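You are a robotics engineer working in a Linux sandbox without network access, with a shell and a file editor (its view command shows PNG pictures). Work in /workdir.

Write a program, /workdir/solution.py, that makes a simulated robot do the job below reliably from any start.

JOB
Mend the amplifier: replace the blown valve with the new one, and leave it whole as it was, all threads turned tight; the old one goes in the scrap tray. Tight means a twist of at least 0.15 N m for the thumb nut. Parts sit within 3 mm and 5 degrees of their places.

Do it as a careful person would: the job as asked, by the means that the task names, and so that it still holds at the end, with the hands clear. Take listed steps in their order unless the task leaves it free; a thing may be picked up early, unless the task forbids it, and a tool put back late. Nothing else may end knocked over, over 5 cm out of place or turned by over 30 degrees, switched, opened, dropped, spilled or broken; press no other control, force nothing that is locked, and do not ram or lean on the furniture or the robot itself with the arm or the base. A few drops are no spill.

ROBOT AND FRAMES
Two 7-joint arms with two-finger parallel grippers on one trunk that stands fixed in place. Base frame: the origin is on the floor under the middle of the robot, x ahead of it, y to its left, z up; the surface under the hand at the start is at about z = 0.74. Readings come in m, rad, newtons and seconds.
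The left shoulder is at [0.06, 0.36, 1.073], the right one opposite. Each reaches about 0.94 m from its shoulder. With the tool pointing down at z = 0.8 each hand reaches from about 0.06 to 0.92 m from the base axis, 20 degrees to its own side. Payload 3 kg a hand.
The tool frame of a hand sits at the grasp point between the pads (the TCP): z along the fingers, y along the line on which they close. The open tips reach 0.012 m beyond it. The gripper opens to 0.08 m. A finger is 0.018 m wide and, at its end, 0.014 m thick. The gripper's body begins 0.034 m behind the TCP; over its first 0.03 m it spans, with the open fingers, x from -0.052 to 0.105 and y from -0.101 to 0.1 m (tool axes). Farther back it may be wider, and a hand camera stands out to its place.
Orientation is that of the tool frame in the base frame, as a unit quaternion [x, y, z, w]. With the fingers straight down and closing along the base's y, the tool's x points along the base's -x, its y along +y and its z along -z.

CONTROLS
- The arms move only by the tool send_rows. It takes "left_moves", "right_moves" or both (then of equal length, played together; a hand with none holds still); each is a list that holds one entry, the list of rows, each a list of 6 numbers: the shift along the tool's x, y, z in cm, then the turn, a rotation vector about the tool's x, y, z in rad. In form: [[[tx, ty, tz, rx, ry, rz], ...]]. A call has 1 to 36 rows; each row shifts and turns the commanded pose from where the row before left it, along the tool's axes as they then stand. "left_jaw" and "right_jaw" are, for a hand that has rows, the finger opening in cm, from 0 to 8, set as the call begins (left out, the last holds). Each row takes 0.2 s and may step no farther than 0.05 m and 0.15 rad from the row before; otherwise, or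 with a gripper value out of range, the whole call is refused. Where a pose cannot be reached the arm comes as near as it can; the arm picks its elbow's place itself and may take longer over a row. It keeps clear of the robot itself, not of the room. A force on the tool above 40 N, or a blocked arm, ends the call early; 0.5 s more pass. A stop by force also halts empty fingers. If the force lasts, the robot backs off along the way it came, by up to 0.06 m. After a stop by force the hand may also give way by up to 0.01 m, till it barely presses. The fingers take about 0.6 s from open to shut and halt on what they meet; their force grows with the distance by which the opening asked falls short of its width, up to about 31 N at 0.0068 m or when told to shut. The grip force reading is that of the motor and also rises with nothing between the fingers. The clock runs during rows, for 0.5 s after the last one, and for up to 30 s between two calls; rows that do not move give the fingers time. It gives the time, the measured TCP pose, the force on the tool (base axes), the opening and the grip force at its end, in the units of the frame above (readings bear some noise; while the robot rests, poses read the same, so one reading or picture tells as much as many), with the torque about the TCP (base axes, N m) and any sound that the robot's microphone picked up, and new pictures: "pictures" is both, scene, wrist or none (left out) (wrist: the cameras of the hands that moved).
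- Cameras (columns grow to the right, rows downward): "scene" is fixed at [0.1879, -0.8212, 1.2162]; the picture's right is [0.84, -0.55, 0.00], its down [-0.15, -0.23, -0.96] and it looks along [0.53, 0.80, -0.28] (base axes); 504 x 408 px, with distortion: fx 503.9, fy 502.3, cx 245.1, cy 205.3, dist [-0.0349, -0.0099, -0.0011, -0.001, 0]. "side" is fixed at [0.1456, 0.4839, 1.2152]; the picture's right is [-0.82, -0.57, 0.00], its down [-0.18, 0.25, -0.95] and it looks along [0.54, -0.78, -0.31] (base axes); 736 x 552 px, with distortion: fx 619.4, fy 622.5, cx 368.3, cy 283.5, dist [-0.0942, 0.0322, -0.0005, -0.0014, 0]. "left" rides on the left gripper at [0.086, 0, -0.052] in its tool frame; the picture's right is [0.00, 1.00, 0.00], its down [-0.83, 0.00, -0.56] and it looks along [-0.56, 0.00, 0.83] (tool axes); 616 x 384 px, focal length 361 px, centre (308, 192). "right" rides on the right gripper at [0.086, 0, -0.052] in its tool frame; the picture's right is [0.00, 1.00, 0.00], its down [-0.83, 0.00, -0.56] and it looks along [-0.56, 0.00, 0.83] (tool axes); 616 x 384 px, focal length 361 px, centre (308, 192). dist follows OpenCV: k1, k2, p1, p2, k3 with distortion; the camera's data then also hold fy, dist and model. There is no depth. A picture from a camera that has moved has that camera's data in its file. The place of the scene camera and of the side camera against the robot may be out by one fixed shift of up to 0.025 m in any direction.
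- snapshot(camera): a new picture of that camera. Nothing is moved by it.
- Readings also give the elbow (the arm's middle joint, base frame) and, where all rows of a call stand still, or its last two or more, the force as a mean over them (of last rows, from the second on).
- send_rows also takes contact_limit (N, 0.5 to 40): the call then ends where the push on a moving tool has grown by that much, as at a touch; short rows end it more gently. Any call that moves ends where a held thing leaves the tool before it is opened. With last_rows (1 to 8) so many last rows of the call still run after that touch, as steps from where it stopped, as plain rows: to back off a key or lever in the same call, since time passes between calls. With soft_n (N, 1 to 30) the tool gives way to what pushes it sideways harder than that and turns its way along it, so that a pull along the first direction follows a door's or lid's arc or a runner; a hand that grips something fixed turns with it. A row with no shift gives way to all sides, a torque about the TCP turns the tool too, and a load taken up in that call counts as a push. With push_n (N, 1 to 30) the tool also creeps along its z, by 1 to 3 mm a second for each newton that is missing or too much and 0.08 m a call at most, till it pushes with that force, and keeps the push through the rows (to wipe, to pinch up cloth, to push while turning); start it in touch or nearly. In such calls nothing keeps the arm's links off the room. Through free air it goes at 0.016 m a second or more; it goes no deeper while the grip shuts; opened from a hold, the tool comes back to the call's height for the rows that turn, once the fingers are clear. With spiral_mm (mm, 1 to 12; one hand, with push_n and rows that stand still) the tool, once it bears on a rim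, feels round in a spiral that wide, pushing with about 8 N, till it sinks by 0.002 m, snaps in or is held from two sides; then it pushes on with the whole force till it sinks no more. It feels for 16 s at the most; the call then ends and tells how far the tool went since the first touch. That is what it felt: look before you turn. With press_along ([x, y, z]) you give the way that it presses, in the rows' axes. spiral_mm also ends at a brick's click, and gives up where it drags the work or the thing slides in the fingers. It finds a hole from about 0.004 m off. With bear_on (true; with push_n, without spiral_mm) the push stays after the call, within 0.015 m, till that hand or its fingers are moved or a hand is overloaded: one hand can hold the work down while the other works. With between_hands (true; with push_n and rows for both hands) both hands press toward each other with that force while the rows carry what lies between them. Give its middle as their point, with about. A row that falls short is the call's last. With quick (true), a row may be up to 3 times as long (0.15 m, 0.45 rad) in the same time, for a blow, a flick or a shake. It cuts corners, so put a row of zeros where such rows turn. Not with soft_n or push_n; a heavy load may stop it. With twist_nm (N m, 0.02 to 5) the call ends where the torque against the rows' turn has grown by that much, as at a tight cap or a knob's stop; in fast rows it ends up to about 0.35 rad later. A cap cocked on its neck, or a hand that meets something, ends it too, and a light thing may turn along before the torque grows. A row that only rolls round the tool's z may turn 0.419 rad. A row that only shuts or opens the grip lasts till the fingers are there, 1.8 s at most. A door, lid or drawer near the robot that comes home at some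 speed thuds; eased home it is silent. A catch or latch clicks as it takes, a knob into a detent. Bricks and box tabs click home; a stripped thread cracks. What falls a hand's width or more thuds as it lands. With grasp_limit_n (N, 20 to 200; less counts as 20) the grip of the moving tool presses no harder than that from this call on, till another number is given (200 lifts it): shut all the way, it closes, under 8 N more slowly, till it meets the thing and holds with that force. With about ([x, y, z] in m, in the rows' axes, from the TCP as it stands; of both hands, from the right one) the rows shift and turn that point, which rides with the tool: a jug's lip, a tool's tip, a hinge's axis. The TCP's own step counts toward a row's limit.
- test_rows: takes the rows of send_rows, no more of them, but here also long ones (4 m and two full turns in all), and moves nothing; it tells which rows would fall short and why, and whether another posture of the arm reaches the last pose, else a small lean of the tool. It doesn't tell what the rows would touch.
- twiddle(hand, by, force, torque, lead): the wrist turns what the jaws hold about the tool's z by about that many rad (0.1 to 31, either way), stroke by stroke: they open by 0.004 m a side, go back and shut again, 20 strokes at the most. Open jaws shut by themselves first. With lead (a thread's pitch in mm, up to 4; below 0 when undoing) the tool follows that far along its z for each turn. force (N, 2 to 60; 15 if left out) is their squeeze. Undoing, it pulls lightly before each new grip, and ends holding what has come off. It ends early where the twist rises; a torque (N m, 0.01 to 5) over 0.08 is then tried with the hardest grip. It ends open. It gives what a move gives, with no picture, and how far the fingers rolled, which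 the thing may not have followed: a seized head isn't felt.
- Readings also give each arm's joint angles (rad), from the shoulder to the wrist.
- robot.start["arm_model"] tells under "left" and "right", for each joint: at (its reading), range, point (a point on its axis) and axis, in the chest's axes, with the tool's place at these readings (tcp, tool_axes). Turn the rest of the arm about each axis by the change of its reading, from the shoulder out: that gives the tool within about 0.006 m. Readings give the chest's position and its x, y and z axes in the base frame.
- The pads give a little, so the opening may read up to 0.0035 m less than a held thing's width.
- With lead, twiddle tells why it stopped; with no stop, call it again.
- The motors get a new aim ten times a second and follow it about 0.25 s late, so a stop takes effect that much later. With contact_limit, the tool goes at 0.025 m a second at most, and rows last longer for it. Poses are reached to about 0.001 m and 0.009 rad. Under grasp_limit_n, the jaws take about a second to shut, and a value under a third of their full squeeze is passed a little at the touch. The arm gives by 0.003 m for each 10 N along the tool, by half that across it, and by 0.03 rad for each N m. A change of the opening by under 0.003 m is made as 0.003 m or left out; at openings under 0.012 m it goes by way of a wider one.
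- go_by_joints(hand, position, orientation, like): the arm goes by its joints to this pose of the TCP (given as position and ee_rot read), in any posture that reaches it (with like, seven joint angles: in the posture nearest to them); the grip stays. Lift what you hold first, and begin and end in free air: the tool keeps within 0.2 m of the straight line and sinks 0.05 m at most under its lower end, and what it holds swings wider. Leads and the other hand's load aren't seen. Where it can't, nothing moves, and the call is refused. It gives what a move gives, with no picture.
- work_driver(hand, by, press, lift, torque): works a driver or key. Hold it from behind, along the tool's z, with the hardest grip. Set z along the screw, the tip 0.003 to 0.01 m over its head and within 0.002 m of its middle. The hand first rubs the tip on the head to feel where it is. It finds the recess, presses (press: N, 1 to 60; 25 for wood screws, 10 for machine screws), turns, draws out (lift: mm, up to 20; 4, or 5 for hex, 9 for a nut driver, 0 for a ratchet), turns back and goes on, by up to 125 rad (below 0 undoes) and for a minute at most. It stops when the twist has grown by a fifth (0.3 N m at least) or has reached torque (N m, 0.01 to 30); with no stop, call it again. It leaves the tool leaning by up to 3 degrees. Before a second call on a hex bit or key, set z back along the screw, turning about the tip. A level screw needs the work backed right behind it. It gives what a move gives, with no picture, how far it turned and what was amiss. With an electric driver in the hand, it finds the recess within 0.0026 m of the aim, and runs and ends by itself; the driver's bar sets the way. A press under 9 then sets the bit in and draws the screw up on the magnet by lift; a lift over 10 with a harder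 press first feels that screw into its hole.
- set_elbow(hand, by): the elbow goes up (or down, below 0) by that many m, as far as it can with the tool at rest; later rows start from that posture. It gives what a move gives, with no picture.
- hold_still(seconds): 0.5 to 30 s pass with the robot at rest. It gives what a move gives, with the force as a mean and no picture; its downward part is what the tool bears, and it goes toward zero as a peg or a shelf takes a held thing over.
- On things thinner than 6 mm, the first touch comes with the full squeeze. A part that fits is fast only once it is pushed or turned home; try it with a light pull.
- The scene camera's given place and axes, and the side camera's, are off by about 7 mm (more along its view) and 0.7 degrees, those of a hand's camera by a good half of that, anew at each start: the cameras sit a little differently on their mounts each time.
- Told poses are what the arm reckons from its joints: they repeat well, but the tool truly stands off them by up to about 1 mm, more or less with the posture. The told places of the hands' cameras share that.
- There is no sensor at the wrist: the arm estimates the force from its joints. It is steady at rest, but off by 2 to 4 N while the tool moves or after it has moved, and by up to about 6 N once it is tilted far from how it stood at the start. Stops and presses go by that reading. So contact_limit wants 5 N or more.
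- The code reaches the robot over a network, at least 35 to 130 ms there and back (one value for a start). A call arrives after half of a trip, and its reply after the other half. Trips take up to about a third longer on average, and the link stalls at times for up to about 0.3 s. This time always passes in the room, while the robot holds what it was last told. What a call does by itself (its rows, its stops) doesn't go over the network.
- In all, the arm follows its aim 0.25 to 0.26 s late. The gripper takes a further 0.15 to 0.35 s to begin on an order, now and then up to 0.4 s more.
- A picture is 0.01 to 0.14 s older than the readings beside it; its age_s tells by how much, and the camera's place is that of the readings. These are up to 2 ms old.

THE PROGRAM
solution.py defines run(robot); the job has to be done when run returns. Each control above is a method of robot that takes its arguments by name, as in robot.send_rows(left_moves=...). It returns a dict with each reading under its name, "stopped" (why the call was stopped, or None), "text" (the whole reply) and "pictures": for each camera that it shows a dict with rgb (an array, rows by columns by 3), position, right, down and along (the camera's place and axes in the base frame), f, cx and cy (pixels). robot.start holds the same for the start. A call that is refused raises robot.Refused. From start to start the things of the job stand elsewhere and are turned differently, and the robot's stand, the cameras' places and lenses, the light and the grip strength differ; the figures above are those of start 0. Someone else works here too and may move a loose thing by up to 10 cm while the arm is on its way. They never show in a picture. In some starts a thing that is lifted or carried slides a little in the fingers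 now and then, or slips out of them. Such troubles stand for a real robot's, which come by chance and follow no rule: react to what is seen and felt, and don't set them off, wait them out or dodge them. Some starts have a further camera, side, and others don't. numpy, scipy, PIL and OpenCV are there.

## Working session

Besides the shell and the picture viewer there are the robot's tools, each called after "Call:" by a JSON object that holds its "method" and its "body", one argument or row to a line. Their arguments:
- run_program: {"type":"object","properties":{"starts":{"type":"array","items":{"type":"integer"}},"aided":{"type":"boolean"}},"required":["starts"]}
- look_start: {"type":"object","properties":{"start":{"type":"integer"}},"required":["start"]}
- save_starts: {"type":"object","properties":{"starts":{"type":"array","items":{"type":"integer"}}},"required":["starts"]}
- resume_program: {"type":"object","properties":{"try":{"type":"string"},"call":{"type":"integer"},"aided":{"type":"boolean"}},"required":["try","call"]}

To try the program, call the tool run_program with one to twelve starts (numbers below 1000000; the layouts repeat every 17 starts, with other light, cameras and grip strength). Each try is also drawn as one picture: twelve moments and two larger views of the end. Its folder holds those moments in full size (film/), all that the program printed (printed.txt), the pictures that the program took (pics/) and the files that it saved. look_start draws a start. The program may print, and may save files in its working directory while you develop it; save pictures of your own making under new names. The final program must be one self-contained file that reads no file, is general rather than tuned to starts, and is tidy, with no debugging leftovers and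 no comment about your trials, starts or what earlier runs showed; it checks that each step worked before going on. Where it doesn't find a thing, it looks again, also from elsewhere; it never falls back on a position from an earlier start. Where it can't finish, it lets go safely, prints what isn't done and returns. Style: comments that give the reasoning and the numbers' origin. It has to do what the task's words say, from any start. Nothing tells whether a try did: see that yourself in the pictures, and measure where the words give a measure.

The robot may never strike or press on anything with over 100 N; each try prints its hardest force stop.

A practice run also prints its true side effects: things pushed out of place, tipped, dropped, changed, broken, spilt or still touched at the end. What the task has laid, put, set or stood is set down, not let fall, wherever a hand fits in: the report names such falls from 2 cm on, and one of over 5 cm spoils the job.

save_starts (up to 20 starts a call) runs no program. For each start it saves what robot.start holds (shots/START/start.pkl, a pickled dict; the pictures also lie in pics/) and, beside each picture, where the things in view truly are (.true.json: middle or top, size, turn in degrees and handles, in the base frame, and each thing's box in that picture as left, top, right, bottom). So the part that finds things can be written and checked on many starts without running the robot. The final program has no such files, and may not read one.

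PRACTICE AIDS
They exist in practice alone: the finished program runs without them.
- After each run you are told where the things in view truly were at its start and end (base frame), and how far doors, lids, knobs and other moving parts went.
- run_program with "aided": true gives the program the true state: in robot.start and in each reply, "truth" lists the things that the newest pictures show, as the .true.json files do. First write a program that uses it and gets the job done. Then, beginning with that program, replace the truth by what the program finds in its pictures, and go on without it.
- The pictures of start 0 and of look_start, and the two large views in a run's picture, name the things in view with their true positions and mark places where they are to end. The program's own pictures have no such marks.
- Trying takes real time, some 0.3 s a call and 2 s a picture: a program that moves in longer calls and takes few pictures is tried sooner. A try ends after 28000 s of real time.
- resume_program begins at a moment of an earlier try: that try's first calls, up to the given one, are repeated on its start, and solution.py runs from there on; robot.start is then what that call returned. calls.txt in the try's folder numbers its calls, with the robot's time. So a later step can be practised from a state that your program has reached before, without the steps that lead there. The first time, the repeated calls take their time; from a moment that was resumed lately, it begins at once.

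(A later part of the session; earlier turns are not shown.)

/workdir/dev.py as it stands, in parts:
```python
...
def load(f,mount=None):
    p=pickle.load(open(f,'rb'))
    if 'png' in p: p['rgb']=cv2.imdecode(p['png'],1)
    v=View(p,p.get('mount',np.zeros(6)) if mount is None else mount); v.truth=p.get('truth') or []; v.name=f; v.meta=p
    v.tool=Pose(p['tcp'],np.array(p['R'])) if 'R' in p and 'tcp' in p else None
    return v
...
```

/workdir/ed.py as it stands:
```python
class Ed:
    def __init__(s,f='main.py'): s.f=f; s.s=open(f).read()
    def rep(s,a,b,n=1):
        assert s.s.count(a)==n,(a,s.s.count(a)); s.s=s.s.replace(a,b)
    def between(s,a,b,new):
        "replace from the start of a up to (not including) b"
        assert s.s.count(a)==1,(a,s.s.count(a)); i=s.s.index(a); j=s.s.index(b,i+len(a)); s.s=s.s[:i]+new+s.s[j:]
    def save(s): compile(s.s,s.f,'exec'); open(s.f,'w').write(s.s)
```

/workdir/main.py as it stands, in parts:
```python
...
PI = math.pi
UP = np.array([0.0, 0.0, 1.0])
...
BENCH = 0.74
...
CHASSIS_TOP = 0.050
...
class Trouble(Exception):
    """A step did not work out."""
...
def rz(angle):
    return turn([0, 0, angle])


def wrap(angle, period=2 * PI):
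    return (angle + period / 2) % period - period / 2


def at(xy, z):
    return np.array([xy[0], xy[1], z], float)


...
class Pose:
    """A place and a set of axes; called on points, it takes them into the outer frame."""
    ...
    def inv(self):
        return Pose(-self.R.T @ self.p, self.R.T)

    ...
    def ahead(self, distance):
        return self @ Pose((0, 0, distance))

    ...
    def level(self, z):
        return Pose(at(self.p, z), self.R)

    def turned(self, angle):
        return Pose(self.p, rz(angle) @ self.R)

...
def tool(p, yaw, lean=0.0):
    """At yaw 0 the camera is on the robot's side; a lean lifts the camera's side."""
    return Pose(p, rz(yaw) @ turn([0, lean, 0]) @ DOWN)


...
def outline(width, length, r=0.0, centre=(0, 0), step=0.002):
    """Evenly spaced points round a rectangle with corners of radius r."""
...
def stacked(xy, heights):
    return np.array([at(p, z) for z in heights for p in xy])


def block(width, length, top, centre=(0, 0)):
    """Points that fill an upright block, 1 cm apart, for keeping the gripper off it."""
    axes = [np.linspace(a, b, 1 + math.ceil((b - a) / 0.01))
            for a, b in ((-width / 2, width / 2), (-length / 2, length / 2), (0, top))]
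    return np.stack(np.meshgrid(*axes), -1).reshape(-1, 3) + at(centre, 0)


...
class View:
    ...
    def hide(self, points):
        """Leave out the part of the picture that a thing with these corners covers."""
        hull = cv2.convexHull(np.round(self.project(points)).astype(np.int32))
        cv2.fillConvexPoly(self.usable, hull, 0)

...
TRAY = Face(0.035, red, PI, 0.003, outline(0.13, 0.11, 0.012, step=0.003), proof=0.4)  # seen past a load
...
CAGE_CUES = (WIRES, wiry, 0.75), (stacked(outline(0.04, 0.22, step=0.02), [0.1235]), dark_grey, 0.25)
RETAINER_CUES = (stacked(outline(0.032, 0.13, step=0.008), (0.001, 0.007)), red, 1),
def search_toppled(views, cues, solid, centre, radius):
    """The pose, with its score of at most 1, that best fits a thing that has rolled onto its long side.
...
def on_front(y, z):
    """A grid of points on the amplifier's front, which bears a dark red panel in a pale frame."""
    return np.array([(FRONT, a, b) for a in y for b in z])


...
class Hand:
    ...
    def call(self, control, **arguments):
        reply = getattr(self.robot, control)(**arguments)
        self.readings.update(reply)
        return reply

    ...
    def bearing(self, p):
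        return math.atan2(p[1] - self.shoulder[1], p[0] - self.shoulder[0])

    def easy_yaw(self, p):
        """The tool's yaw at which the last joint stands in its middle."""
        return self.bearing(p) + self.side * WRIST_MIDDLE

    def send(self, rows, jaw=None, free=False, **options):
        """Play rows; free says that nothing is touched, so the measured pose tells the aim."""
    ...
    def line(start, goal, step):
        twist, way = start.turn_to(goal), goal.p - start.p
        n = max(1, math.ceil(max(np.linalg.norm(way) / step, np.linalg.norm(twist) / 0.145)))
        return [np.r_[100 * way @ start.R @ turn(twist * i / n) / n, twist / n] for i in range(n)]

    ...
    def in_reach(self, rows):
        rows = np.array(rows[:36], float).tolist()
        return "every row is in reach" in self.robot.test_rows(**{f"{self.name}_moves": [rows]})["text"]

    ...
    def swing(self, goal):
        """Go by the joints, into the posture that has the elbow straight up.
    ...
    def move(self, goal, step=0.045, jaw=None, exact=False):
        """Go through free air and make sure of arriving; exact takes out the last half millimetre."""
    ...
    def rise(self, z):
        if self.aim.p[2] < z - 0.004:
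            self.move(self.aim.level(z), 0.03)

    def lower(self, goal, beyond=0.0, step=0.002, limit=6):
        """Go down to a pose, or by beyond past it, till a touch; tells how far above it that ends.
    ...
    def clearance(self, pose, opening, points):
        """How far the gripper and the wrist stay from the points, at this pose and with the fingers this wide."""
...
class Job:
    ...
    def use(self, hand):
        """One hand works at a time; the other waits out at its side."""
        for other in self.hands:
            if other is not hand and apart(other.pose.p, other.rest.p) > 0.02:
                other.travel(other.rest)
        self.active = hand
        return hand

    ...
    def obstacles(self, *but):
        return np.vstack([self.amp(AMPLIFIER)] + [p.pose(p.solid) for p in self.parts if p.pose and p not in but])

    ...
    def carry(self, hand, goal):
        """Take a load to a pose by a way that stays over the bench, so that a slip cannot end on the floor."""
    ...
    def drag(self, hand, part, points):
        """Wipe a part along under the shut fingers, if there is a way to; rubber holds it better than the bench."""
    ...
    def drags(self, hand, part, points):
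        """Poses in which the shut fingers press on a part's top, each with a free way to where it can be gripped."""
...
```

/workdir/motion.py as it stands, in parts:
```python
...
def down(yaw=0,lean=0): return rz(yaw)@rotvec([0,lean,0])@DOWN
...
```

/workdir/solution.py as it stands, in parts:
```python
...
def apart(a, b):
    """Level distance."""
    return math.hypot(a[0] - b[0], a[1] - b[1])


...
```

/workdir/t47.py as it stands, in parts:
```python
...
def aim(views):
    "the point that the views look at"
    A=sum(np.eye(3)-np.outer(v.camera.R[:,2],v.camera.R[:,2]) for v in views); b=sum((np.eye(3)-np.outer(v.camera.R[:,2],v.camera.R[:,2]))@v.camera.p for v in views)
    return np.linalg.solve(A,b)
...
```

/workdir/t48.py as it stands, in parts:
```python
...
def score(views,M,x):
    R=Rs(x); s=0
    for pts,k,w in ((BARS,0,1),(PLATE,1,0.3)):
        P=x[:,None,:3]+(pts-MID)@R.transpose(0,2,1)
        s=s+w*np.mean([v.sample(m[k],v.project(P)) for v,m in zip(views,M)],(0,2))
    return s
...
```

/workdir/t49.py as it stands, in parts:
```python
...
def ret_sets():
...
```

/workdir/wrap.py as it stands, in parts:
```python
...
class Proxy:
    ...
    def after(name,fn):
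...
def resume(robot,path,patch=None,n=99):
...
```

```bash
cd /workdir; python - <<'E'
from ed import Ed
e=Ed()
e.between('RETAINER_CUES = (','\n\ndef search_toppled','''RETAINER_CUES = ((stacked(outline(0.031, 0.129, step=0.008), (0.001, 0.007)), red, 1),
                 (stacked(outline(0.042, 0.14, step=0.012), (-0.004, 0.012)), red, -0.5))
''')
e.rep('''    """The pose, with its score of at most 1, that best fits a thing that has rolled onto its long side.
''','''    """The pose of a thing that has rolled onto its long side, or None.
''')
e.rep('''    pose.score = score[best[0]]
    return pose
''','''    # Where things hide each other in part, a true fit scores about 0.7 and a false one up to 0.5.
    return pose if score[best[0]] > 0.58 and guesses[0, 5] > 0.4 else None
''')
e.between('    def triangulate(self, hand, part','        slopes = (0, 0.27','''    def three_views(self, hand, target, distance):
        stands = [(swing, distance) for swing in (0, 0.9, -0.9, 1.8, -1.8, 2.7)]
        views = list(itertools.islice(self.views(hand, target, hand.easy_yaw(target), stands), 3))
        if not views:
            raise Trouble(f"the {hand.name} camera does not get to see {target.round(2)}")
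        return views

    def triangulate(self, views, part, target, radius, heights):
        """The part's pose by pictures from several sides, wherever among these heights it stands, or None."""
''')
e.rep('for centre in (at(target, z) for z in heights if views):','for centre in (at(target, z) for z in heights):')
e.between('''        heights = np.arange(BENCH, was.p[2] + 0.005, 0.008)''','''            if pose:
                # The views give''','''        target, heights = at(was.p, BENCH + 0.05), np.arange(BENCH, was.p[2] + 0.005, 0.008)
        for distance, radius in ((0.33, 0.08), (0.42, 0.25)):
            views = self.three_views(hand, target, distance)
            pose = self.triangulate(views, part, target, radius, heights)
            if pose and part in self.nuts:  # from afar, one that lies boss up passes for an upright one 4 mm lower
                views = self.three_views(hand, pose.p, 0.17)
                pose = self.triangulate(views, part, pose.p, 0.012, pose.p[2] + 0.004 * np.arange(-1, 2)) or pose
            if part is self.cage:
                self.right_cage(search_toppled(views, CAGE_CUES, part.solid, target, radius + 0.07))
            if part is self.retainer:
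                for view in views:  # the other red things
                    view.hide(self.tray.pose(block(0.136, 0.116, TRAY.height)))
                    view.hide(self.amp(on_front((-0.13, 0.13), (0, CHASSIS_TOP))))
                self.right_retainer(hand, search_toppled(views, RETAINER_CUES, part.solid, target, radius + 0.07))
''')
e.rep('''    # -- taking and putting
''','''    def right_retainer(self, hand, pose):
        """If it stands on its edge, or leans on something, wipe its upper edge aside so that it lies down."""
        if not pose:
            return
        part, (foot, crest) = self.retainer, sorted(pose([(-0.017, 0, 0.004), (0.017, 0, 0.004)]), key=lambda p: p[2])
        part.pose = Pose(at(crest, max(foot[2] - 0.004, BENCH)), rz(pose.yaw))
        self.drag(hand, part, self.obstacles(part), crest[2] - part.pose.p[2])
        raise Trouble(f"the {part.name} stood on its edge")

    def right_cage(self, pose):
        """If it lies on its side, take it by the ends of its handle, turn it upright, and stand it on its spot."""
        if not pose:
            return
        part, points = self.cage, self.obstacles(self.cage)
        hand, grip = self.come_over_toppled(pose)
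        upright = Pose(at(pose(grip.p), TURNING_HEIGHT), rz(pose.yaw) @ grip.R)
        spots = sorted((part.spot.turned(a) for a in (0, PI)), key=lambda spot: abs(wrap(spot.yaw - pose.yaw)))
        part.pose, part.held = pose, grip.inv()
        for goal in ((pose @ grip).ahead(-0.02), pose @ grip):
            if hand.send(hand.line(hand.aim, goal, 0.01), contact_limit=8)["stopped"]:
                raise Trouble(f"something is in the way to the handle of the {part.name}")
        if abs(hand.grip(0) - HANDLE_LENGTH) > 0.005:
            raise Trouble(f"the handle of the {part.name} is not between the fingers")
        hand.load = part
        try:
            hand.move(hand.aim.level(TURNING_HEIGHT), 0.015)
            hand.move(upright)
            for goal in (*(spot @ grip for spot in spots), upright.level(BENCH + grip.p[2])):
                with contextlib.suppress(Trouble):
                    if hand.clearance(goal, 0.08, points) > 0.005:
                        self.carry(hand, goal.level(TURNING_HEIGHT))
                        if hand.in_reach(hand.line(hand.aim, goal, 0.045)):
                            break
        finally:  # this grip is of no use for anything else, so the cage goes down wherever it is by now
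            if hand.load:
                hand.lower(hand.aim.level(BENCH + grip.p[2]), 0.02, step=0.008, limit=8)
                hand.load, part.pose = None, hand.pose @ part.held
                hand.grip(0.08)
                hand.move(hand.aim.ahead(-0.05), 0.015)
        raise Trouble(f"the {part.name} lay on its side")

    def come_over_toppled(self, pose):
        """Bring a hand over the toppled cage, leaning so that it can turn it upright; gives that hand and its grip."""
        handle = pose(ENDWISE[0].p)
        points = np.vstack([self.obstacles(self.cage), block(0.4, 0.4, 0) + at(handle, BENCH)])
        for hand in sorted(self.hands, key=lambda hand: hand.distance(handle)):
            grips = [g for g in ENDWISE if (pose @ g).R[2, 2] < 0 and hand.clearance(pose @ g, 0.08, points) > 0.005]
            for grip in sorted(grips, key=lambda g: hand.clearance(pose @ g, 0.08, self.clutter) < 0.005):
                above = (pose @ grip).level(TURNING_HEIGHT)
                way = above.ahead(-0.02), pose @ grip, above, Pose(above.p, rz(pose.yaw) @ grip.R)
                self.use(hand).rise(TURNING_HEIGHT)
                if hand.swing(way[0]) and hand.in_reach([r for a, b in zip(way, way[1:]) for r in hand.line(a, b, 0.05)]):
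                    hand.move(way[0], jaw=0.08, exact=True)
                    return hand, grip
        raise Trouble("the cage lies on its side, and no hand gets at its handle")

    # -- taking and putting
''')
e.rep('''CELL = 0.005  # of the bench's map
''','''CELL = 0.005  # of the bench's map

# Grips on the ends of the cage's handle, for turning it by a right angle: first those that lean alike
# before and after. The tips stay 5 mm off the plate. At that height no corner comes down to a stud.
ENDWISE = [tool((0, 0, 0.145), yaw, side * lean)
           for lean in (0.8, 0.6, 1.0, 1.2, 0.4) for side in (1, -1) for yaw in (0, PI)]
HANDLE_LENGTH = 0.065
TURNING_HEIGHT = BENCH + 0.38
''')
e.rep('''        with contextlib.suppress(self.robot.Refused):  # rows may still get there
            self.call("go_by_joints", hand=self.name, position=goal.p.tolist(),
                      orientation=Rotation.from_matrix(goal.R).as_quat().tolist(),
                      like=[-self.side * self.bearing(goal.p), 0.2, 0, 1.8, 0, 1.5, wrist])
            self.aim = self.pose
''','''        try:
            self.call("go_by_joints", hand=self.name, position=goal.p.tolist(),
                      orientation=Rotation.from_matrix(goal.R).as_quat().tolist(),
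                      like=[-self.side * self.bearing(goal.p), 0.2, 0, 1.8, 0, 1.5, wrist])
        except self.robot.Refused:  # rows may still get there
            return False
        self.aim = self.pose
        return True
''')
e.rep('"""Go by the joints, into the posture that has the elbow straight up.','"""Go by the joints, into the posture that has the elbow straight up; tells whether the arm could.')
e.rep('self.drag(hand, part, self.obstacles(part))\n','self.drag(hand, part, self.obstacles(part), part.top)\n')
e.rep('self.drag(hand, part, points):','self.drag(hand, part, points, part.top):')
e.rep('def drag(self, hand, part, points):','def drag(self, hand, part, points, top):')
e.rep('in self.drags(hand, part, points):','in self.drags(hand, part, points, top):')
e.rep('def drags(self, hand, part, points):','def drags(self, hand, part, points, top):')
e.rep('start.p[2] + part.top + 0.005','start.p[2] + top + 0.005')
e.rep('presses = [tool(start(part.top * UP), yaw, lean)','presses = [tool(start(top * UP), yaw, lean)')
e.rep('''            steps = np.linspace((0, 0, 0), rz(angle) @ (length, 0, 0), 9)
''','''            if top > part.top and abs(math.sin(angle - start.yaw)) > 0.4:
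                continue  # what stands on its edge lies down only when it is wiped crosswise
            steps = np.linspace((0, 0, 0), rz(angle) @ (length, 0, 0), 9)
''')
e.save()
E
python - <<'E'
import sys; sys.path.insert(0,'/workdir')
from main import *
class R: start={f'{h}_{k}':v for h in('left','right') for k,v in (('position',[0.3,0,1.1]),('ee_rot',[0,1,0,0]),('opening',0.08))}; Refused=Exception
j=Job(R()); h=j.hands[0]
body=np.stack(np.meshgrid(np.linspace(-.033,.033,34),np.linspace(-.118,.118,60),np.linspace(0,.125,63)),-1).reshape(-1,3)
P=Pose((0.5,0.3,BENCH))
for g in ENDWISE[::2]: print(round(g.tilt,2),round(h.clearance(P@g,0.08,P(body)),4))
E
for r in 031_start9 031_start11 032_start12; do grep -n "STEP\|DROP cage" runs/$r/log.txt | grep -B1 "DROP cage"; grep -A2 "DROP cage" runs/$r/log.txt | cut -c1-120; done; grep -n "snapshot" runs/046_start213/calls.txt | sed -n 33,40p;  grep -n "snapshot" runs/046_start222/calls.txt | sed -n 39,45p; sed -n 362,377p runs/046_start213/calls.txt
```

```text
0.8 0.0045
0.8 0.0045
0.6 0.0045
0.6 0.0045
1.0 0.0051
1.0 0.0051
1.2 0.0064
1.2 0.0064
0.4 0.0051
0.4 0.0051
259:    STEP 3 take off the cage after call 223
272:    DROP cage [0.603, 0.057, 1.0996] down>carry>travel>move [([0.628, 0.097, 0.773], 90)]
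    DROP cage [0.603, 0.057, 1.0996] down>carry>travel>move [([0.628, 0.097, 0.773], 90)]
#241 t=369 r attempt>put_aside>set_down>carry>travel>move  p=[0.603, 0.057, 1.0996] yaw=0.263 q7=0.39 q=0.6,0.4,0.0,1.4,
    SLID cage #241 mpt>put_aside>set_down>carry>travel>move z=1.100 d=[-31.8, 32.4, 260.8] tilt 0->90 o=0.0
472:    STEP 3 take off the cage after call 435
489:    DROP cage [0.3695, 0.2299, 1.0991] down>carry>travel>move [([0.293, 0.297, 0.773], 90)]
    DROP cage [0.3695, 0.2299, 1.0991] down>carry>travel>move [([0.293, 0.297, 0.773], 90)]
#457 t=650 r attempt>put_aside>set_down>carry>travel>move  p=[0.3695, 0.2299, 1.0991] yaw=1.568 q7=-0.30 q=0.5,0.5,0.8,1
    SLID cage #457 mpt>put_aside>set_down>carry>travel>move z=1.099 d=[-67.0, 76.0, 260.7] tilt -0->90 o=0.0
332:    STEP 3 take off the cage after call 281
344:    DROP cage [0.5061, 0.2687, 1.1001] down>carry>travel>move [([0.625, 0.242, 0.801], 90)]
    DROP cage [0.5061, 0.2687, 1.1001] down>carry>travel>move [([0.625, 0.242, 0.801], 90)]
#298 t=448 l attempt>put_aside>set_down>carry>travel>move  p=[0.5061, 0.2687, 1.1001] yaw=-1.571 q7=-1.42 q=-0.0,-0.3,0.
    SLID cage #298 mpt>put_aside>set_down>carry>travel>move z=1.100 d=[-27.2, 120.5, 231.7] tilt -0->90 o=0.0
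331:331 497.7 s snapshot
342:342 511.8 s snapshot
353:353 524.3 s snapshot
356:356 527.0 s snapshot
359:359 531.1 s snapshot
362:362 564.2 s snapshot
365:365 567.0 s snapshot
368:368 571.2 s snapshot
280:280 410.4 s snapshot
286:286 417.0 s snapshot
297:297 428.8 s snapshot
309:309 443.5 s snapshot
312:312 446.5 s snapshot
315:315 451.0 s snapshot
318:318 483.6 s snapshot
362 564.2 s snapshot
363 566.2 s go_by_joints
364 566.9 s send_rows
365 567.0 s snapshot
366 570.4 s go_by_joints
367 571.2 s send_rows
368 571.2 s snapshot
369 602.0 s send_rows
370 603.8 s send_rows
371 605.0 s go_by_joints
372 605.7 s send_rows
373 605.8 s snapshot
374 606.5 s send_rows
375 608.4 s go_by_joints
376 609.2 s send_rows
377 609.2 s snapshot
```

```bash
cd /workdir; sed -n 343,353p runs/046_start213/calls.txt;  sed -n 298,309p runs/046_start222/calls.txt; python - <<'E'
import sys; sys.path.insert(0,'/workdir')
from t49 import *
print(aim(next(ret_sets())[1]).round(3).tolist())
import pickle
for run,k,done in (('046_start213',5,(0,1,3,2)),('046_start222',3,(0,1))):
    st=pickle.load(open(f'runs/{run}/state01.st','rb')); st['k']=k
    for i in done: p=st['parts'][i]; p['pose']=Pose(p['spot'].p,p['spot'].R); p['seated']=False
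    st['active']=1 if '213' in run else 0
    pickle.dump(st,open(f'runs/{run}/state{k:02d}.st','wb'))
E
cat > stub_toppled.py <<'E'
import sys; sys.path.insert(0,'/workdir')
import wrap, main, numpy as np
CASES=[('046_start213',5,'right',None,4),('046_start222',3,'left',(0.44,0.49),3),('031_start9',3,'right',(0.603,0.057),3),('031_start11',3,'right',(0.3695,0.2299),3),('032_start12',3,'left',(0.5061,0.2687),3)]
def run(robot):
    def off(c): return 0.03 if c[3] is None else main.apart(robot.start[c[2]+'_position'],c[3])
    name,k,h,_,i=min(CASES,key=off); print(name)
    def patch(j):
        j.active=j.hands[h=='right']; p=j.parts[i]; p.seated=False; p.lost=True
        p.pose=main.Pose(main.at(robot.start[h+'_position'],0.96))
    wrap.resume(robot,f'/workdir/runs/{name}/state{k:02d}.st',patch,1)
E
cp stub_toppled.py solution.py
```

```text
343 513.9 s send_rows
344 514.7 s send_rows
345 515.6 s send_rows
346 515.7 s test_rows
347 515.7 s test_rows
348 517.7 s send_rows
349 518.8 s send_rows
350 520.6 s send_rows
351 523.0 s go_by_joints
352 524.2 s send_rows
353 524.3 s snapshot
298 431.0 s send_rows
299 431.0 s test_rows
300 433.4 s send_rows
301 434.1 s send_rows
302 434.2 s test_rows
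303 434.2 s test_rows
304 437.3 s send_rows
305 438.4 s send_rows
306 440.2 s send_rows
307 442.2 s go_by_joints
308 443.5 s send_rows
309 443.5 s snapshot
[0.619, -0.179, 0.795]
```

Call:
{"method": "resume_program", "body": {
  "try": "046_start213",
  "call": 350,
  "aided": true
}}

```text
start 213: the program ran to its end; ended at 695 s after 124 calls; force stops 0; side effects: none; picture: runs/047_start213/film.png
truly, at the start (base frame, m): valve retainer middle [0.756, -0.195, 0.884], turned -90.0 degrees; valve cage middle [0.756, -0.195, 0.864], turned -90.0 degrees; valve middle [0.756, -0.15, 0.837], turned -90.0 degrees; valve middle [0.634, -0.397, 0.794], turned -98.0 degrees; thumb nut middle [0.756, -0.195, 0.895], turned -90.0 degrees; thumb nut middle [0.756, -0.094, 0.922], turned -90.0 degrees; thumb nut middle [0.756, -0.296, 0.922], turned -90.0 degrees; blown valve middle [0.756, -0.24, 0.837], turned -90.0 degrees; scrap top [0.616, -0.069, 0.744], turned -91.0 degrees; valve holder middle [0.634, -0.397, 0.751], turned -98.0 degrees; diffuser block middle [0.641, -0.483, 0.781], turned -96.0 degrees; diffuser block middle [0.565, -0.485, 0.757], turned -90.0 degrees; diffuser block middle [0.717, -0.483, 0.781], turned -91.0 degrees
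truly, at the end (base frame, m): valve retainer middle [0.63, -0.206, 0.757], turned -179.0 degrees; valve cage middle [0.551, 0.138, 0.814], turned 0.0 degrees; valve middle [0.756, -0.15, 0.837], turned -90.0 degrees; valve middle [0.634, -0.397, 0.794], turned -98.0 degrees; thumb nut middle [0.582, -0.31, 0.747], turned 53.0 degrees; thumb nut middle [0.61, 0.071, 0.747], turned 55.0 degrees; thumb nut middle [0.601, -0.25, 0.747], turned 44.0 degrees; blown valve middle [0.756, -0.24, 0.837], turned -90.0 degrees; scrap top [0.616, -0.069, 0.744], turned -91.0 degrees
046_start213
Trying again: the retainer stood on its edge.
Trying again: the retainer stood on its edge.
Trying again: the retainer stood on its edge.
Trying again: the retainer stood on its edge.
Trying again: the retainer stood on its edge.
Stopped: the retainer stood on its edge.
Not done: take off the retainer.
```

Call:
{"method": "resume_program", "body": {
  "try": "046_start222",
  "call": 306,
  "aided": true
}}

```text
start 222: the program ran to its end; ended at 639 s after 88 calls; force stops 0; side effects: wj cage is still touched; picture: runs/048_start222/film.png
truly, at the start (base frame, m): valve retainer middle [0.656, 0.005, 0.884], turned -90.0 degrees; valve cage middle [0.656, 0.005, 0.864], turned -90.0 degrees; valve middle [0.656, 0.05, 0.837], turned -90.0 degrees; valve middle [0.544, -0.095, 0.794], turned -90.0 degrees; thumb nut middle [0.656, 0.005, 0.895], turned -90.0 degrees; thumb nut middle [0.656, 0.106, 0.922], turned -90.0 degrees; thumb nut middle [0.656, -0.096, 0.922], turned -90.0 degrees; blown valve middle [0.656, -0.04, 0.837], turned -90.0 degrees; scrap top [0.511, 0.093, 0.744], turned -105.0 degrees; diffuser block middle [0.693, -0.28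, 0.793], turned -95.0 degrees; diffuser block middle [0.617, -0.283, 0.781], turned -91.0 degrees; diffuser block middle [0.541, -0.283, 0.781], turned -96.0 degrees; diffuser block middle [0.538, -0.36, 0.769], turned -87.0 degrees; diffuser block middle [0.769, -0.28, 0.793], turned -92.0 degrees; diffuser block middle [0.465, -0.285, 0.757], turned -90.0 degrees
truly, at the end (base frame, m): valve retainer middle [0.656, 0.005, 0.884], turned -90.0 degrees; valve cage middle [0.514, 0.397, 0.858], turned -62.0 degrees; valve middle [0.656, 0.05, 0.837], turned -90.0 degrees; valve middle [0.544, -0.095, 0.794], turned -90.0 degrees; thumb nut middle [0.656, 0.005, 0.895], turned -90.0 degrees; thumb nut middle [0.7, 0.29, 0.747], turned 59.0 degrees; thumb nut middle [0.586, 0.363, 0.747], turned 72.0 degrees; blown valve middle [0.656, -0.04, 0.837], turned -90.0 degrees; scrap top [0.511, 0.093, 0.744], turned -105.0 degrees; red plug middle [0.559, 0.424, 0.746], turned 101.0 degrees; red plug middle [0.554, 0.407, 0.746], turned 90.0 degrees; orange plug middle [0.552, 0.476, 0.746], turned 92.0 degrees; red patch lead middle [0.655, 0.421, 0.743]; orange plug middle [0.554, 0.516, 0.746], turned 91.0 degrees; orange patch lead middle [0.651, 0.497, 0.743]; green plug middle [0.554, 0.549, 0.746], turned 90.0 degrees
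046_start222
Trying again: the handle of the cage is not between the fingers.
Trying again: the handle of the cage is not between the fingers.
 getattr(self.robot, control)(**arguments)
  File "/workdir/wrap.py", line 58, in f
    if s.q is None or s.q[0] is not part.first_held: s.q=(part.first_held,q,tilt)
                                                          ^^^^^^^^^^^^^^^
AttributeError: 'Part' object has no attribute 'first_held'
```

```bash
cd /workdir; ls runs | tail -4; cat runs/047_start213/log.txt | sed 's/q=[^ ]* //' | cut -c1-230 | sed -n 1,60p
```

```text
046_start222
046_start223
047_start213
048_start222
    STEP 5 take off the retainer after call 0
#1 t=523 r attempt>put_aside>take>hand_for>find_fallen>three_views>views>watch>travel>swing position=[0.5741264497145817, -0.26692620726282457, 1.012210424103054] orientation=[-0.5212004184785514, 0.8534343113431654, 0.0, 0.0] lik
#2 t=524 r attempt>put_aside>take>hand_for>find_fallen>three_views>views>watch>travel>move jaw=8.0 p=[0.5739, -0.2669, 1.0123] yaw=1.097 q7=-0.92 el=1.39 F=[-0.3, 0.7, 0.7] Tz=-0.07 o=0.0801 g=0.0 
#3 t=524 PIC p000_right_views-watch.pkl
#4 t=526 r attempt>put_aside>take>hand_for>find_fallen>three_views>views>watch>travel>swing position=[0.659005941431234, -0.26898769733790845, 1.012210424103054] orientation=[0.840527917626244, -0.5417682342947858, 0.0, 0.0] like=
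#5 t=527 r attempt>put_aside>take>hand_for>find_fallen>three_views>views>watch>travel>move jaw=8.0 p=[0.6587, -0.2683, 1.013] yaw=1.998 q7=-1.77 el=1.36 F=[0.9, -0.7, 1.1] Tz=-0.2 o=0.0801 g=0.2 
#6 t=527 PIC p001_right_views-watch.pkl
#7 t=530 r attempt>put_aside>take>hand_for>find_fallen>three_views>views>watch>travel>swing position=[0.5229793322115066, -0.19915637454550458, 1.012210424103054] orientation=[-0.09809889550178427, 0.9951766710998254, 0.0, 0.0] li
#8 t=531 r attempt>put_aside>take>hand_for>find_fallen>three_views>views>watch>travel>move jaw=8.0 p=[0.5231, -0.1991, 1.0121] yaw=0.198 q7=0.13 el=1.40 F=[-0.8, -1.1, 0.6] Tz=-0.03 o=0.0801 g=0.1 
#9 t=531 PIC p002_right_views-watch.pkl
    TROUBLE the retainer stood on its edge
#10 t=562 r attempt>back_off>grip jaw=8.0 p=[0.5231, -0.1991, 1.0122] yaw=0.198 q7=0.13 el=1.40 F=[-0.9, -1.3, 0.6] Tz=-0.04 o=0.0801 g=0.0 
#11 t=564 r attempt>back_off  p=[0.5228, -0.1989, 1.0627] yaw=0.198 q7=0.13 el=1.40 F=[-0.2, -0.4, -0.4] Tz=-0.18 o=0.0801 g=0.1 
#12 t=565 r attempt>follow_amp>see_panel>views>watch>travel>swing position=[0.5504267065336297, -0.2451146723474155, 1.012] orientation=[-0.14947037753793904, 0.9887662040334236, 0.0, 0.0] like=[0.23010664370437747, 0.2, 0, 1.8, 0
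#13 t=566 r attempt>follow_amp>see_panel>views>watch>travel>move jaw=8.0 p=[0.5494, -0.2447, 0.9718] yaw=0.305 q7=-0.08 el=1.39 F=[1.0, -0.4, 1.6] Tz=-0.07 o=0.0801 g=0.0 
#14 t=566 r attempt>follow_amp>see_panel>views>watch>travel>move jaw=8.0 p=[0.5504, -0.2448, 0.9685] yaw=0.295 q7=-0.06 el=1.39 F=[0.5, 0.3, 1.6] Tz=0.03 o=0.0801 g=0.1 
#15 t=566 PIC p003_right_views-watch.pkl
#16 t=567 r attempt>follow_amp>see_panel>views>watch>travel>rise>move  p=[0.5504, -0.2451, 1.0118] yaw=0.297 q7=-0.07 el=1.39 F=[0.0, -0.6, 0.1] Tz=-0.13 o=0.0801 g=0.1 
#17 t=569 r attempt>follow_amp>see_panel>views>watch>travel>swing position=[0.550420066497992, -0.14330902954237998, 1.012] orientation=[0.14940588725033208, 0.9887759507871037, 0.0, 0.0] like=[0.4160538121416559, 0.2, 0, 1.8, 0, 
#18 t=570 r attempt>follow_amp>see_panel>views>watch>travel>move jaw=8.0 p=[0.5505, -0.1428, 0.9728] yaw=-0.305 q7=0.73 el=1.38 F=[-1.4, -0.5, 1.4] Tz=-0.19 o=0.0801 g=0.0 
#19 t=571 r attempt>follow_amp>see_panel>views>watch>travel>move jaw=8.0 p=[0.5506, -0.143, 0.9696] yaw=-0.305 q7=0.73 el=1.38 F=[0.1, 0.0, 0.5] Tz=-0.01 o=0.0801 g=0.0 
#20 t=571 PIC p004_right_views-watch.pkl
    PANEL ([-0.6, 0.0, 0.0], -0.2, 0.99, 0.92)
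#21 t=572 r attempt>put_aside>take>hand_for>find_fallen>three_views>views>watch>travel>rise>move  p=[0.5501, -0.1433, 1.0117] yaw=-0.305 q7=0.72 el=1.39 F=[-0.1, -0.7, 0.3] Tz=-0.08 o=0.0801 g=0.1 
#22 t=575 r attempt>put_aside>take>hand_for>find_fallen>three_views>views>watch>travel>swing position=[0.5828777238737208, -0.2904601973979287, 1.012210424103054] orientation=[-0.5005106347748696, 0.8657303878675261, 0.0, 0.0] lik
#23 t=576 r attempt>put_aside>take>hand_for>find_fallen>three_views>views>watch>travel>move jaw=8.0 p=[0.5828, -0.2906, 1.0116] yaw=1.054 q7=-0.92 el=1.39 F=[-1.3, 0.2, 0.2] Tz=0.0 o=0.0801 g=0.0 
#24 t=576 PIC p005_right_views-watch.pkl
#25 t=578 r attempt>put_aside>take>hand_for>find_fallen>three_views>views>watch>travel>swing position=[0.6675596998526339, -0.29660355150734646, 1.012210424103054] orientation=[0.8272462313348511, -0.5618395435907709, 0.0, 0.0] li
#26 t=579 r attempt>put_aside>take>hand_for>find_fallen>three_views>views>watch>travel>move jaw=8.0 p=[0.6676, -0.2958, 1.0123] yaw=1.946 q7=-1.77 el=1.36 F=[0.1, -1.2, 1.2] Tz=-0.15 o=0.0801 g=0.0 
#27 t=579 PIC p006_right_views-watch.pkl
#28 t=582 r attempt>put_aside>take>hand_for>find_fallen>three_views>views>watch>travel>swing position=[0.5350508180616489, -0.2203077567001873, 1.012210424103054] orientation=[-0.0741204702246093, 0.997249294757175, 0.0, 0.0] like
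#29 t=583 r attempt>put_aside>take>hand_for>find_fallen>three_views>views>watch>travel>move jaw=8.0 p=[0.5349, -0.2214, 1.0123] yaw=0.150 q7=0.13 el=1.40 F=[-0.8, -0.1, 1.6] Tz=-0.13 o=0.0801 g=0.2 
#30 t=583 PIC p007_right_views-watch.pkl
    TROUBLE the retainer stood on its edge
#31 t=586 r attempt>back_off>grip jaw=8.0 p=[0.5349, -0.2213, 1.0123] yaw=0.150 q7=0.13 el=1.40 F=[-0.7, 0.0, 1.5] Tz=-0.14 o=0.0801 g=0.0 
#32 t=588 r attempt>back_off  p=[0.5347, -0.221, 1.062] yaw=0.150 q7=0.13 el=1.40 F=[0.0, -0.8, 0.7] Tz=-0.19 o=0.0801 g=0.2 
#33 t=589 r attempt>follow_amp>see_panel>views>watch>travel>swing position=[0.5504267065336297, -0.2451146723474155, 1.012] orientation=[-0.14947037753793904, 0.9887662040334236, 0.0, 0.0] like=[0.23010664370437747, 0.2, 0, 1.8, 0
#34 t=590 r attempt>follow_amp>see_panel>views>watch>travel>move jaw=8.0 p=[0.5506, -0.2449, 0.9722] yaw=0.301 q7=-0.07 el=1.39 F=[-0.2, 0.3, 0.2] Tz=-0.11 o=0.0801 g=0.1 
#35 t=591 r attempt>follow_amp>see_panel>views>watch>travel>move jaw=8.0 p=[0.5508, -0.2452, 0.9693] yaw=0.301 q7=-0.07 el=1.39 F=[-0.8, 0.5, -0.5] Tz=0.01 o=0.0801 g=0.0 
#36 t=591 PIC p008_right_views-watch.pkl
#37 t=592 r attempt>follow_amp>see_panel>views>watch>travel>rise>move  p=[0.5504, -0.2451, 1.0121] yaw=0.301 q7=-0.07 el=1.39 F=[-1.1, -0.6, -0.5] Tz=-0.18 o=0.0801 g=0.1 
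#38 t=594 r attempt>follow_amp>see_panel>views>watch>travel>swing position=[0.550420066497992, -0.14330902954237998, 1.012] orientation=[0.14940588725033208, 0.9887759507871037, 0.0, 0.0] like=[0.4160538121416559, 0.2, 0, 1.8, 0, 
#39 t=594 r attempt>follow_amp>see_panel>views>watch>travel>move jaw=8.0 p=[0.5506, -0.1433, 0.9725] yaw=-0.305 q7=0.73 el=1.38 F=[0.4, -0.3, 1.9] Tz=-0.25 o=0.0801 g=0.1 
#40 t=595 r attempt>follow_amp>see_panel>views>watch>travel>move jaw=8.0 p=[0.5505, -0.1435, 0.969] yaw=-0.303 q7=0.73 el=1.38 F=[0.0, -0.3, 1.7] Tz=-0.18 o=0.0801 g=0.2 
#41 t=595 PIC p009_right_views-watch.pkl
    PANEL ([-0.3, -0.1, 0.0], -0.22, 0.99, 0.92)
#42 t=596 r attempt>put_aside>take>hand_for>find_fallen>three_views>views>watch>travel>rise>move  p=[0.55, -0.144, 1.0115] yaw=-0.303 q7=0.72 el=1.39 F=[0.1, -1.3, 0.2] Tz=-0.12 o=0.0801 g=0.0 
#43 t=600 r attempt>put_aside>take>hand_for>find_fallen>three_views>views>watch>travel>swing position=[0.5825707198053623, -0.2905867498178913, 1.012210424103054] orientation=[-0.5004756305936429, 0.8657506241302373, 0.0, 0.0] lik
#44 t=600 r attempt>put_aside>take>hand_for>find_fallen>three_views>views>watch>travel>move jaw=8.0 p=[0.5825, -0.2904, 1.0121] yaw=1.047 q7=-0.91 el=1.39 F=[0.2, 0.4, 1.0] Tz=-0.06 o=0.0801 g=0.1 
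#45 t=600 PIC p010_right_views-watch.pkl
#46 t=602 r attempt>put_aside>take>hand_for>find_fallen>three_views>views>watch>travel>swing position=[0.6672521987232503, -0.296736951740285, 1.012210424103054] orientation=[0.827223513998114, -0.5618729908872753, 0.0, 0.0] like=
#47 t=603 r attempt>put_aside>take>hand_for>find_fallen>three_views>views>watch>travel>move jaw=8.0 p=[0.6677, -0.2974, 1.0129] yaw=1.946 q7=-1.77 el=1.36 F=[0.0, -0.3, 0.6] Tz=-0.11 o=0.0801 g=0.1 
#48 t=603 PIC p011_right_views-watch.pkl
#49 t=606 r attempt>put_aside>take>hand_for>find_fallen>three_views>views>watch>travel>swing position=[0.5347494870475549, -0.22043044181261992, 1.012210424103054] orientation=[-0.07408014873423484, 0.9972522908289124, 0.0, 0.0] l
#50 t=607 r attempt>put_aside>take>hand_for>find_fallen>three_views>views>watch>travel>move jaw=8.0 p=[0.5339, -0.2206, 1.0124] yaw=0.150 q7=0.13 el=1.40 F=[-0.2, -0.4, 1.1] Tz=-0.17 o=0.0801 g=0.1 
#51 t=607 PIC p012_right_views-watch.pkl
    TROUBLE the retainer stood on its edge
#52 t=611 r attempt>back_off>grip jaw=8.0 p=[0.534, -0.2206, 1.0124] yaw=0.150 q7=0.13 el=1.40 F=[-0.4, -0.4, 1.2] Tz=-0.17 o=0.0801 g=0.1 
#53 t=612 r attempt>back_off  p=[0.5343, -0.2203, 1.0623] yaw=0.150 q7=0.13 el=1.40 F=[-0.2, -0.4, 0.1] Tz=-0.11 o=0.0801 g=0.1 
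#54 t=614 r attempt>follow_amp>see_panel>views>watch>travel>swing position=[0.5504267065336297, -0.2451146723474155, 1.012] orientation=[-0.14947037753793904, 0.9887662040334236, 0.0, 0.0] like=[0.23010664370437747, 0.2, 0, 1.8, 0
```

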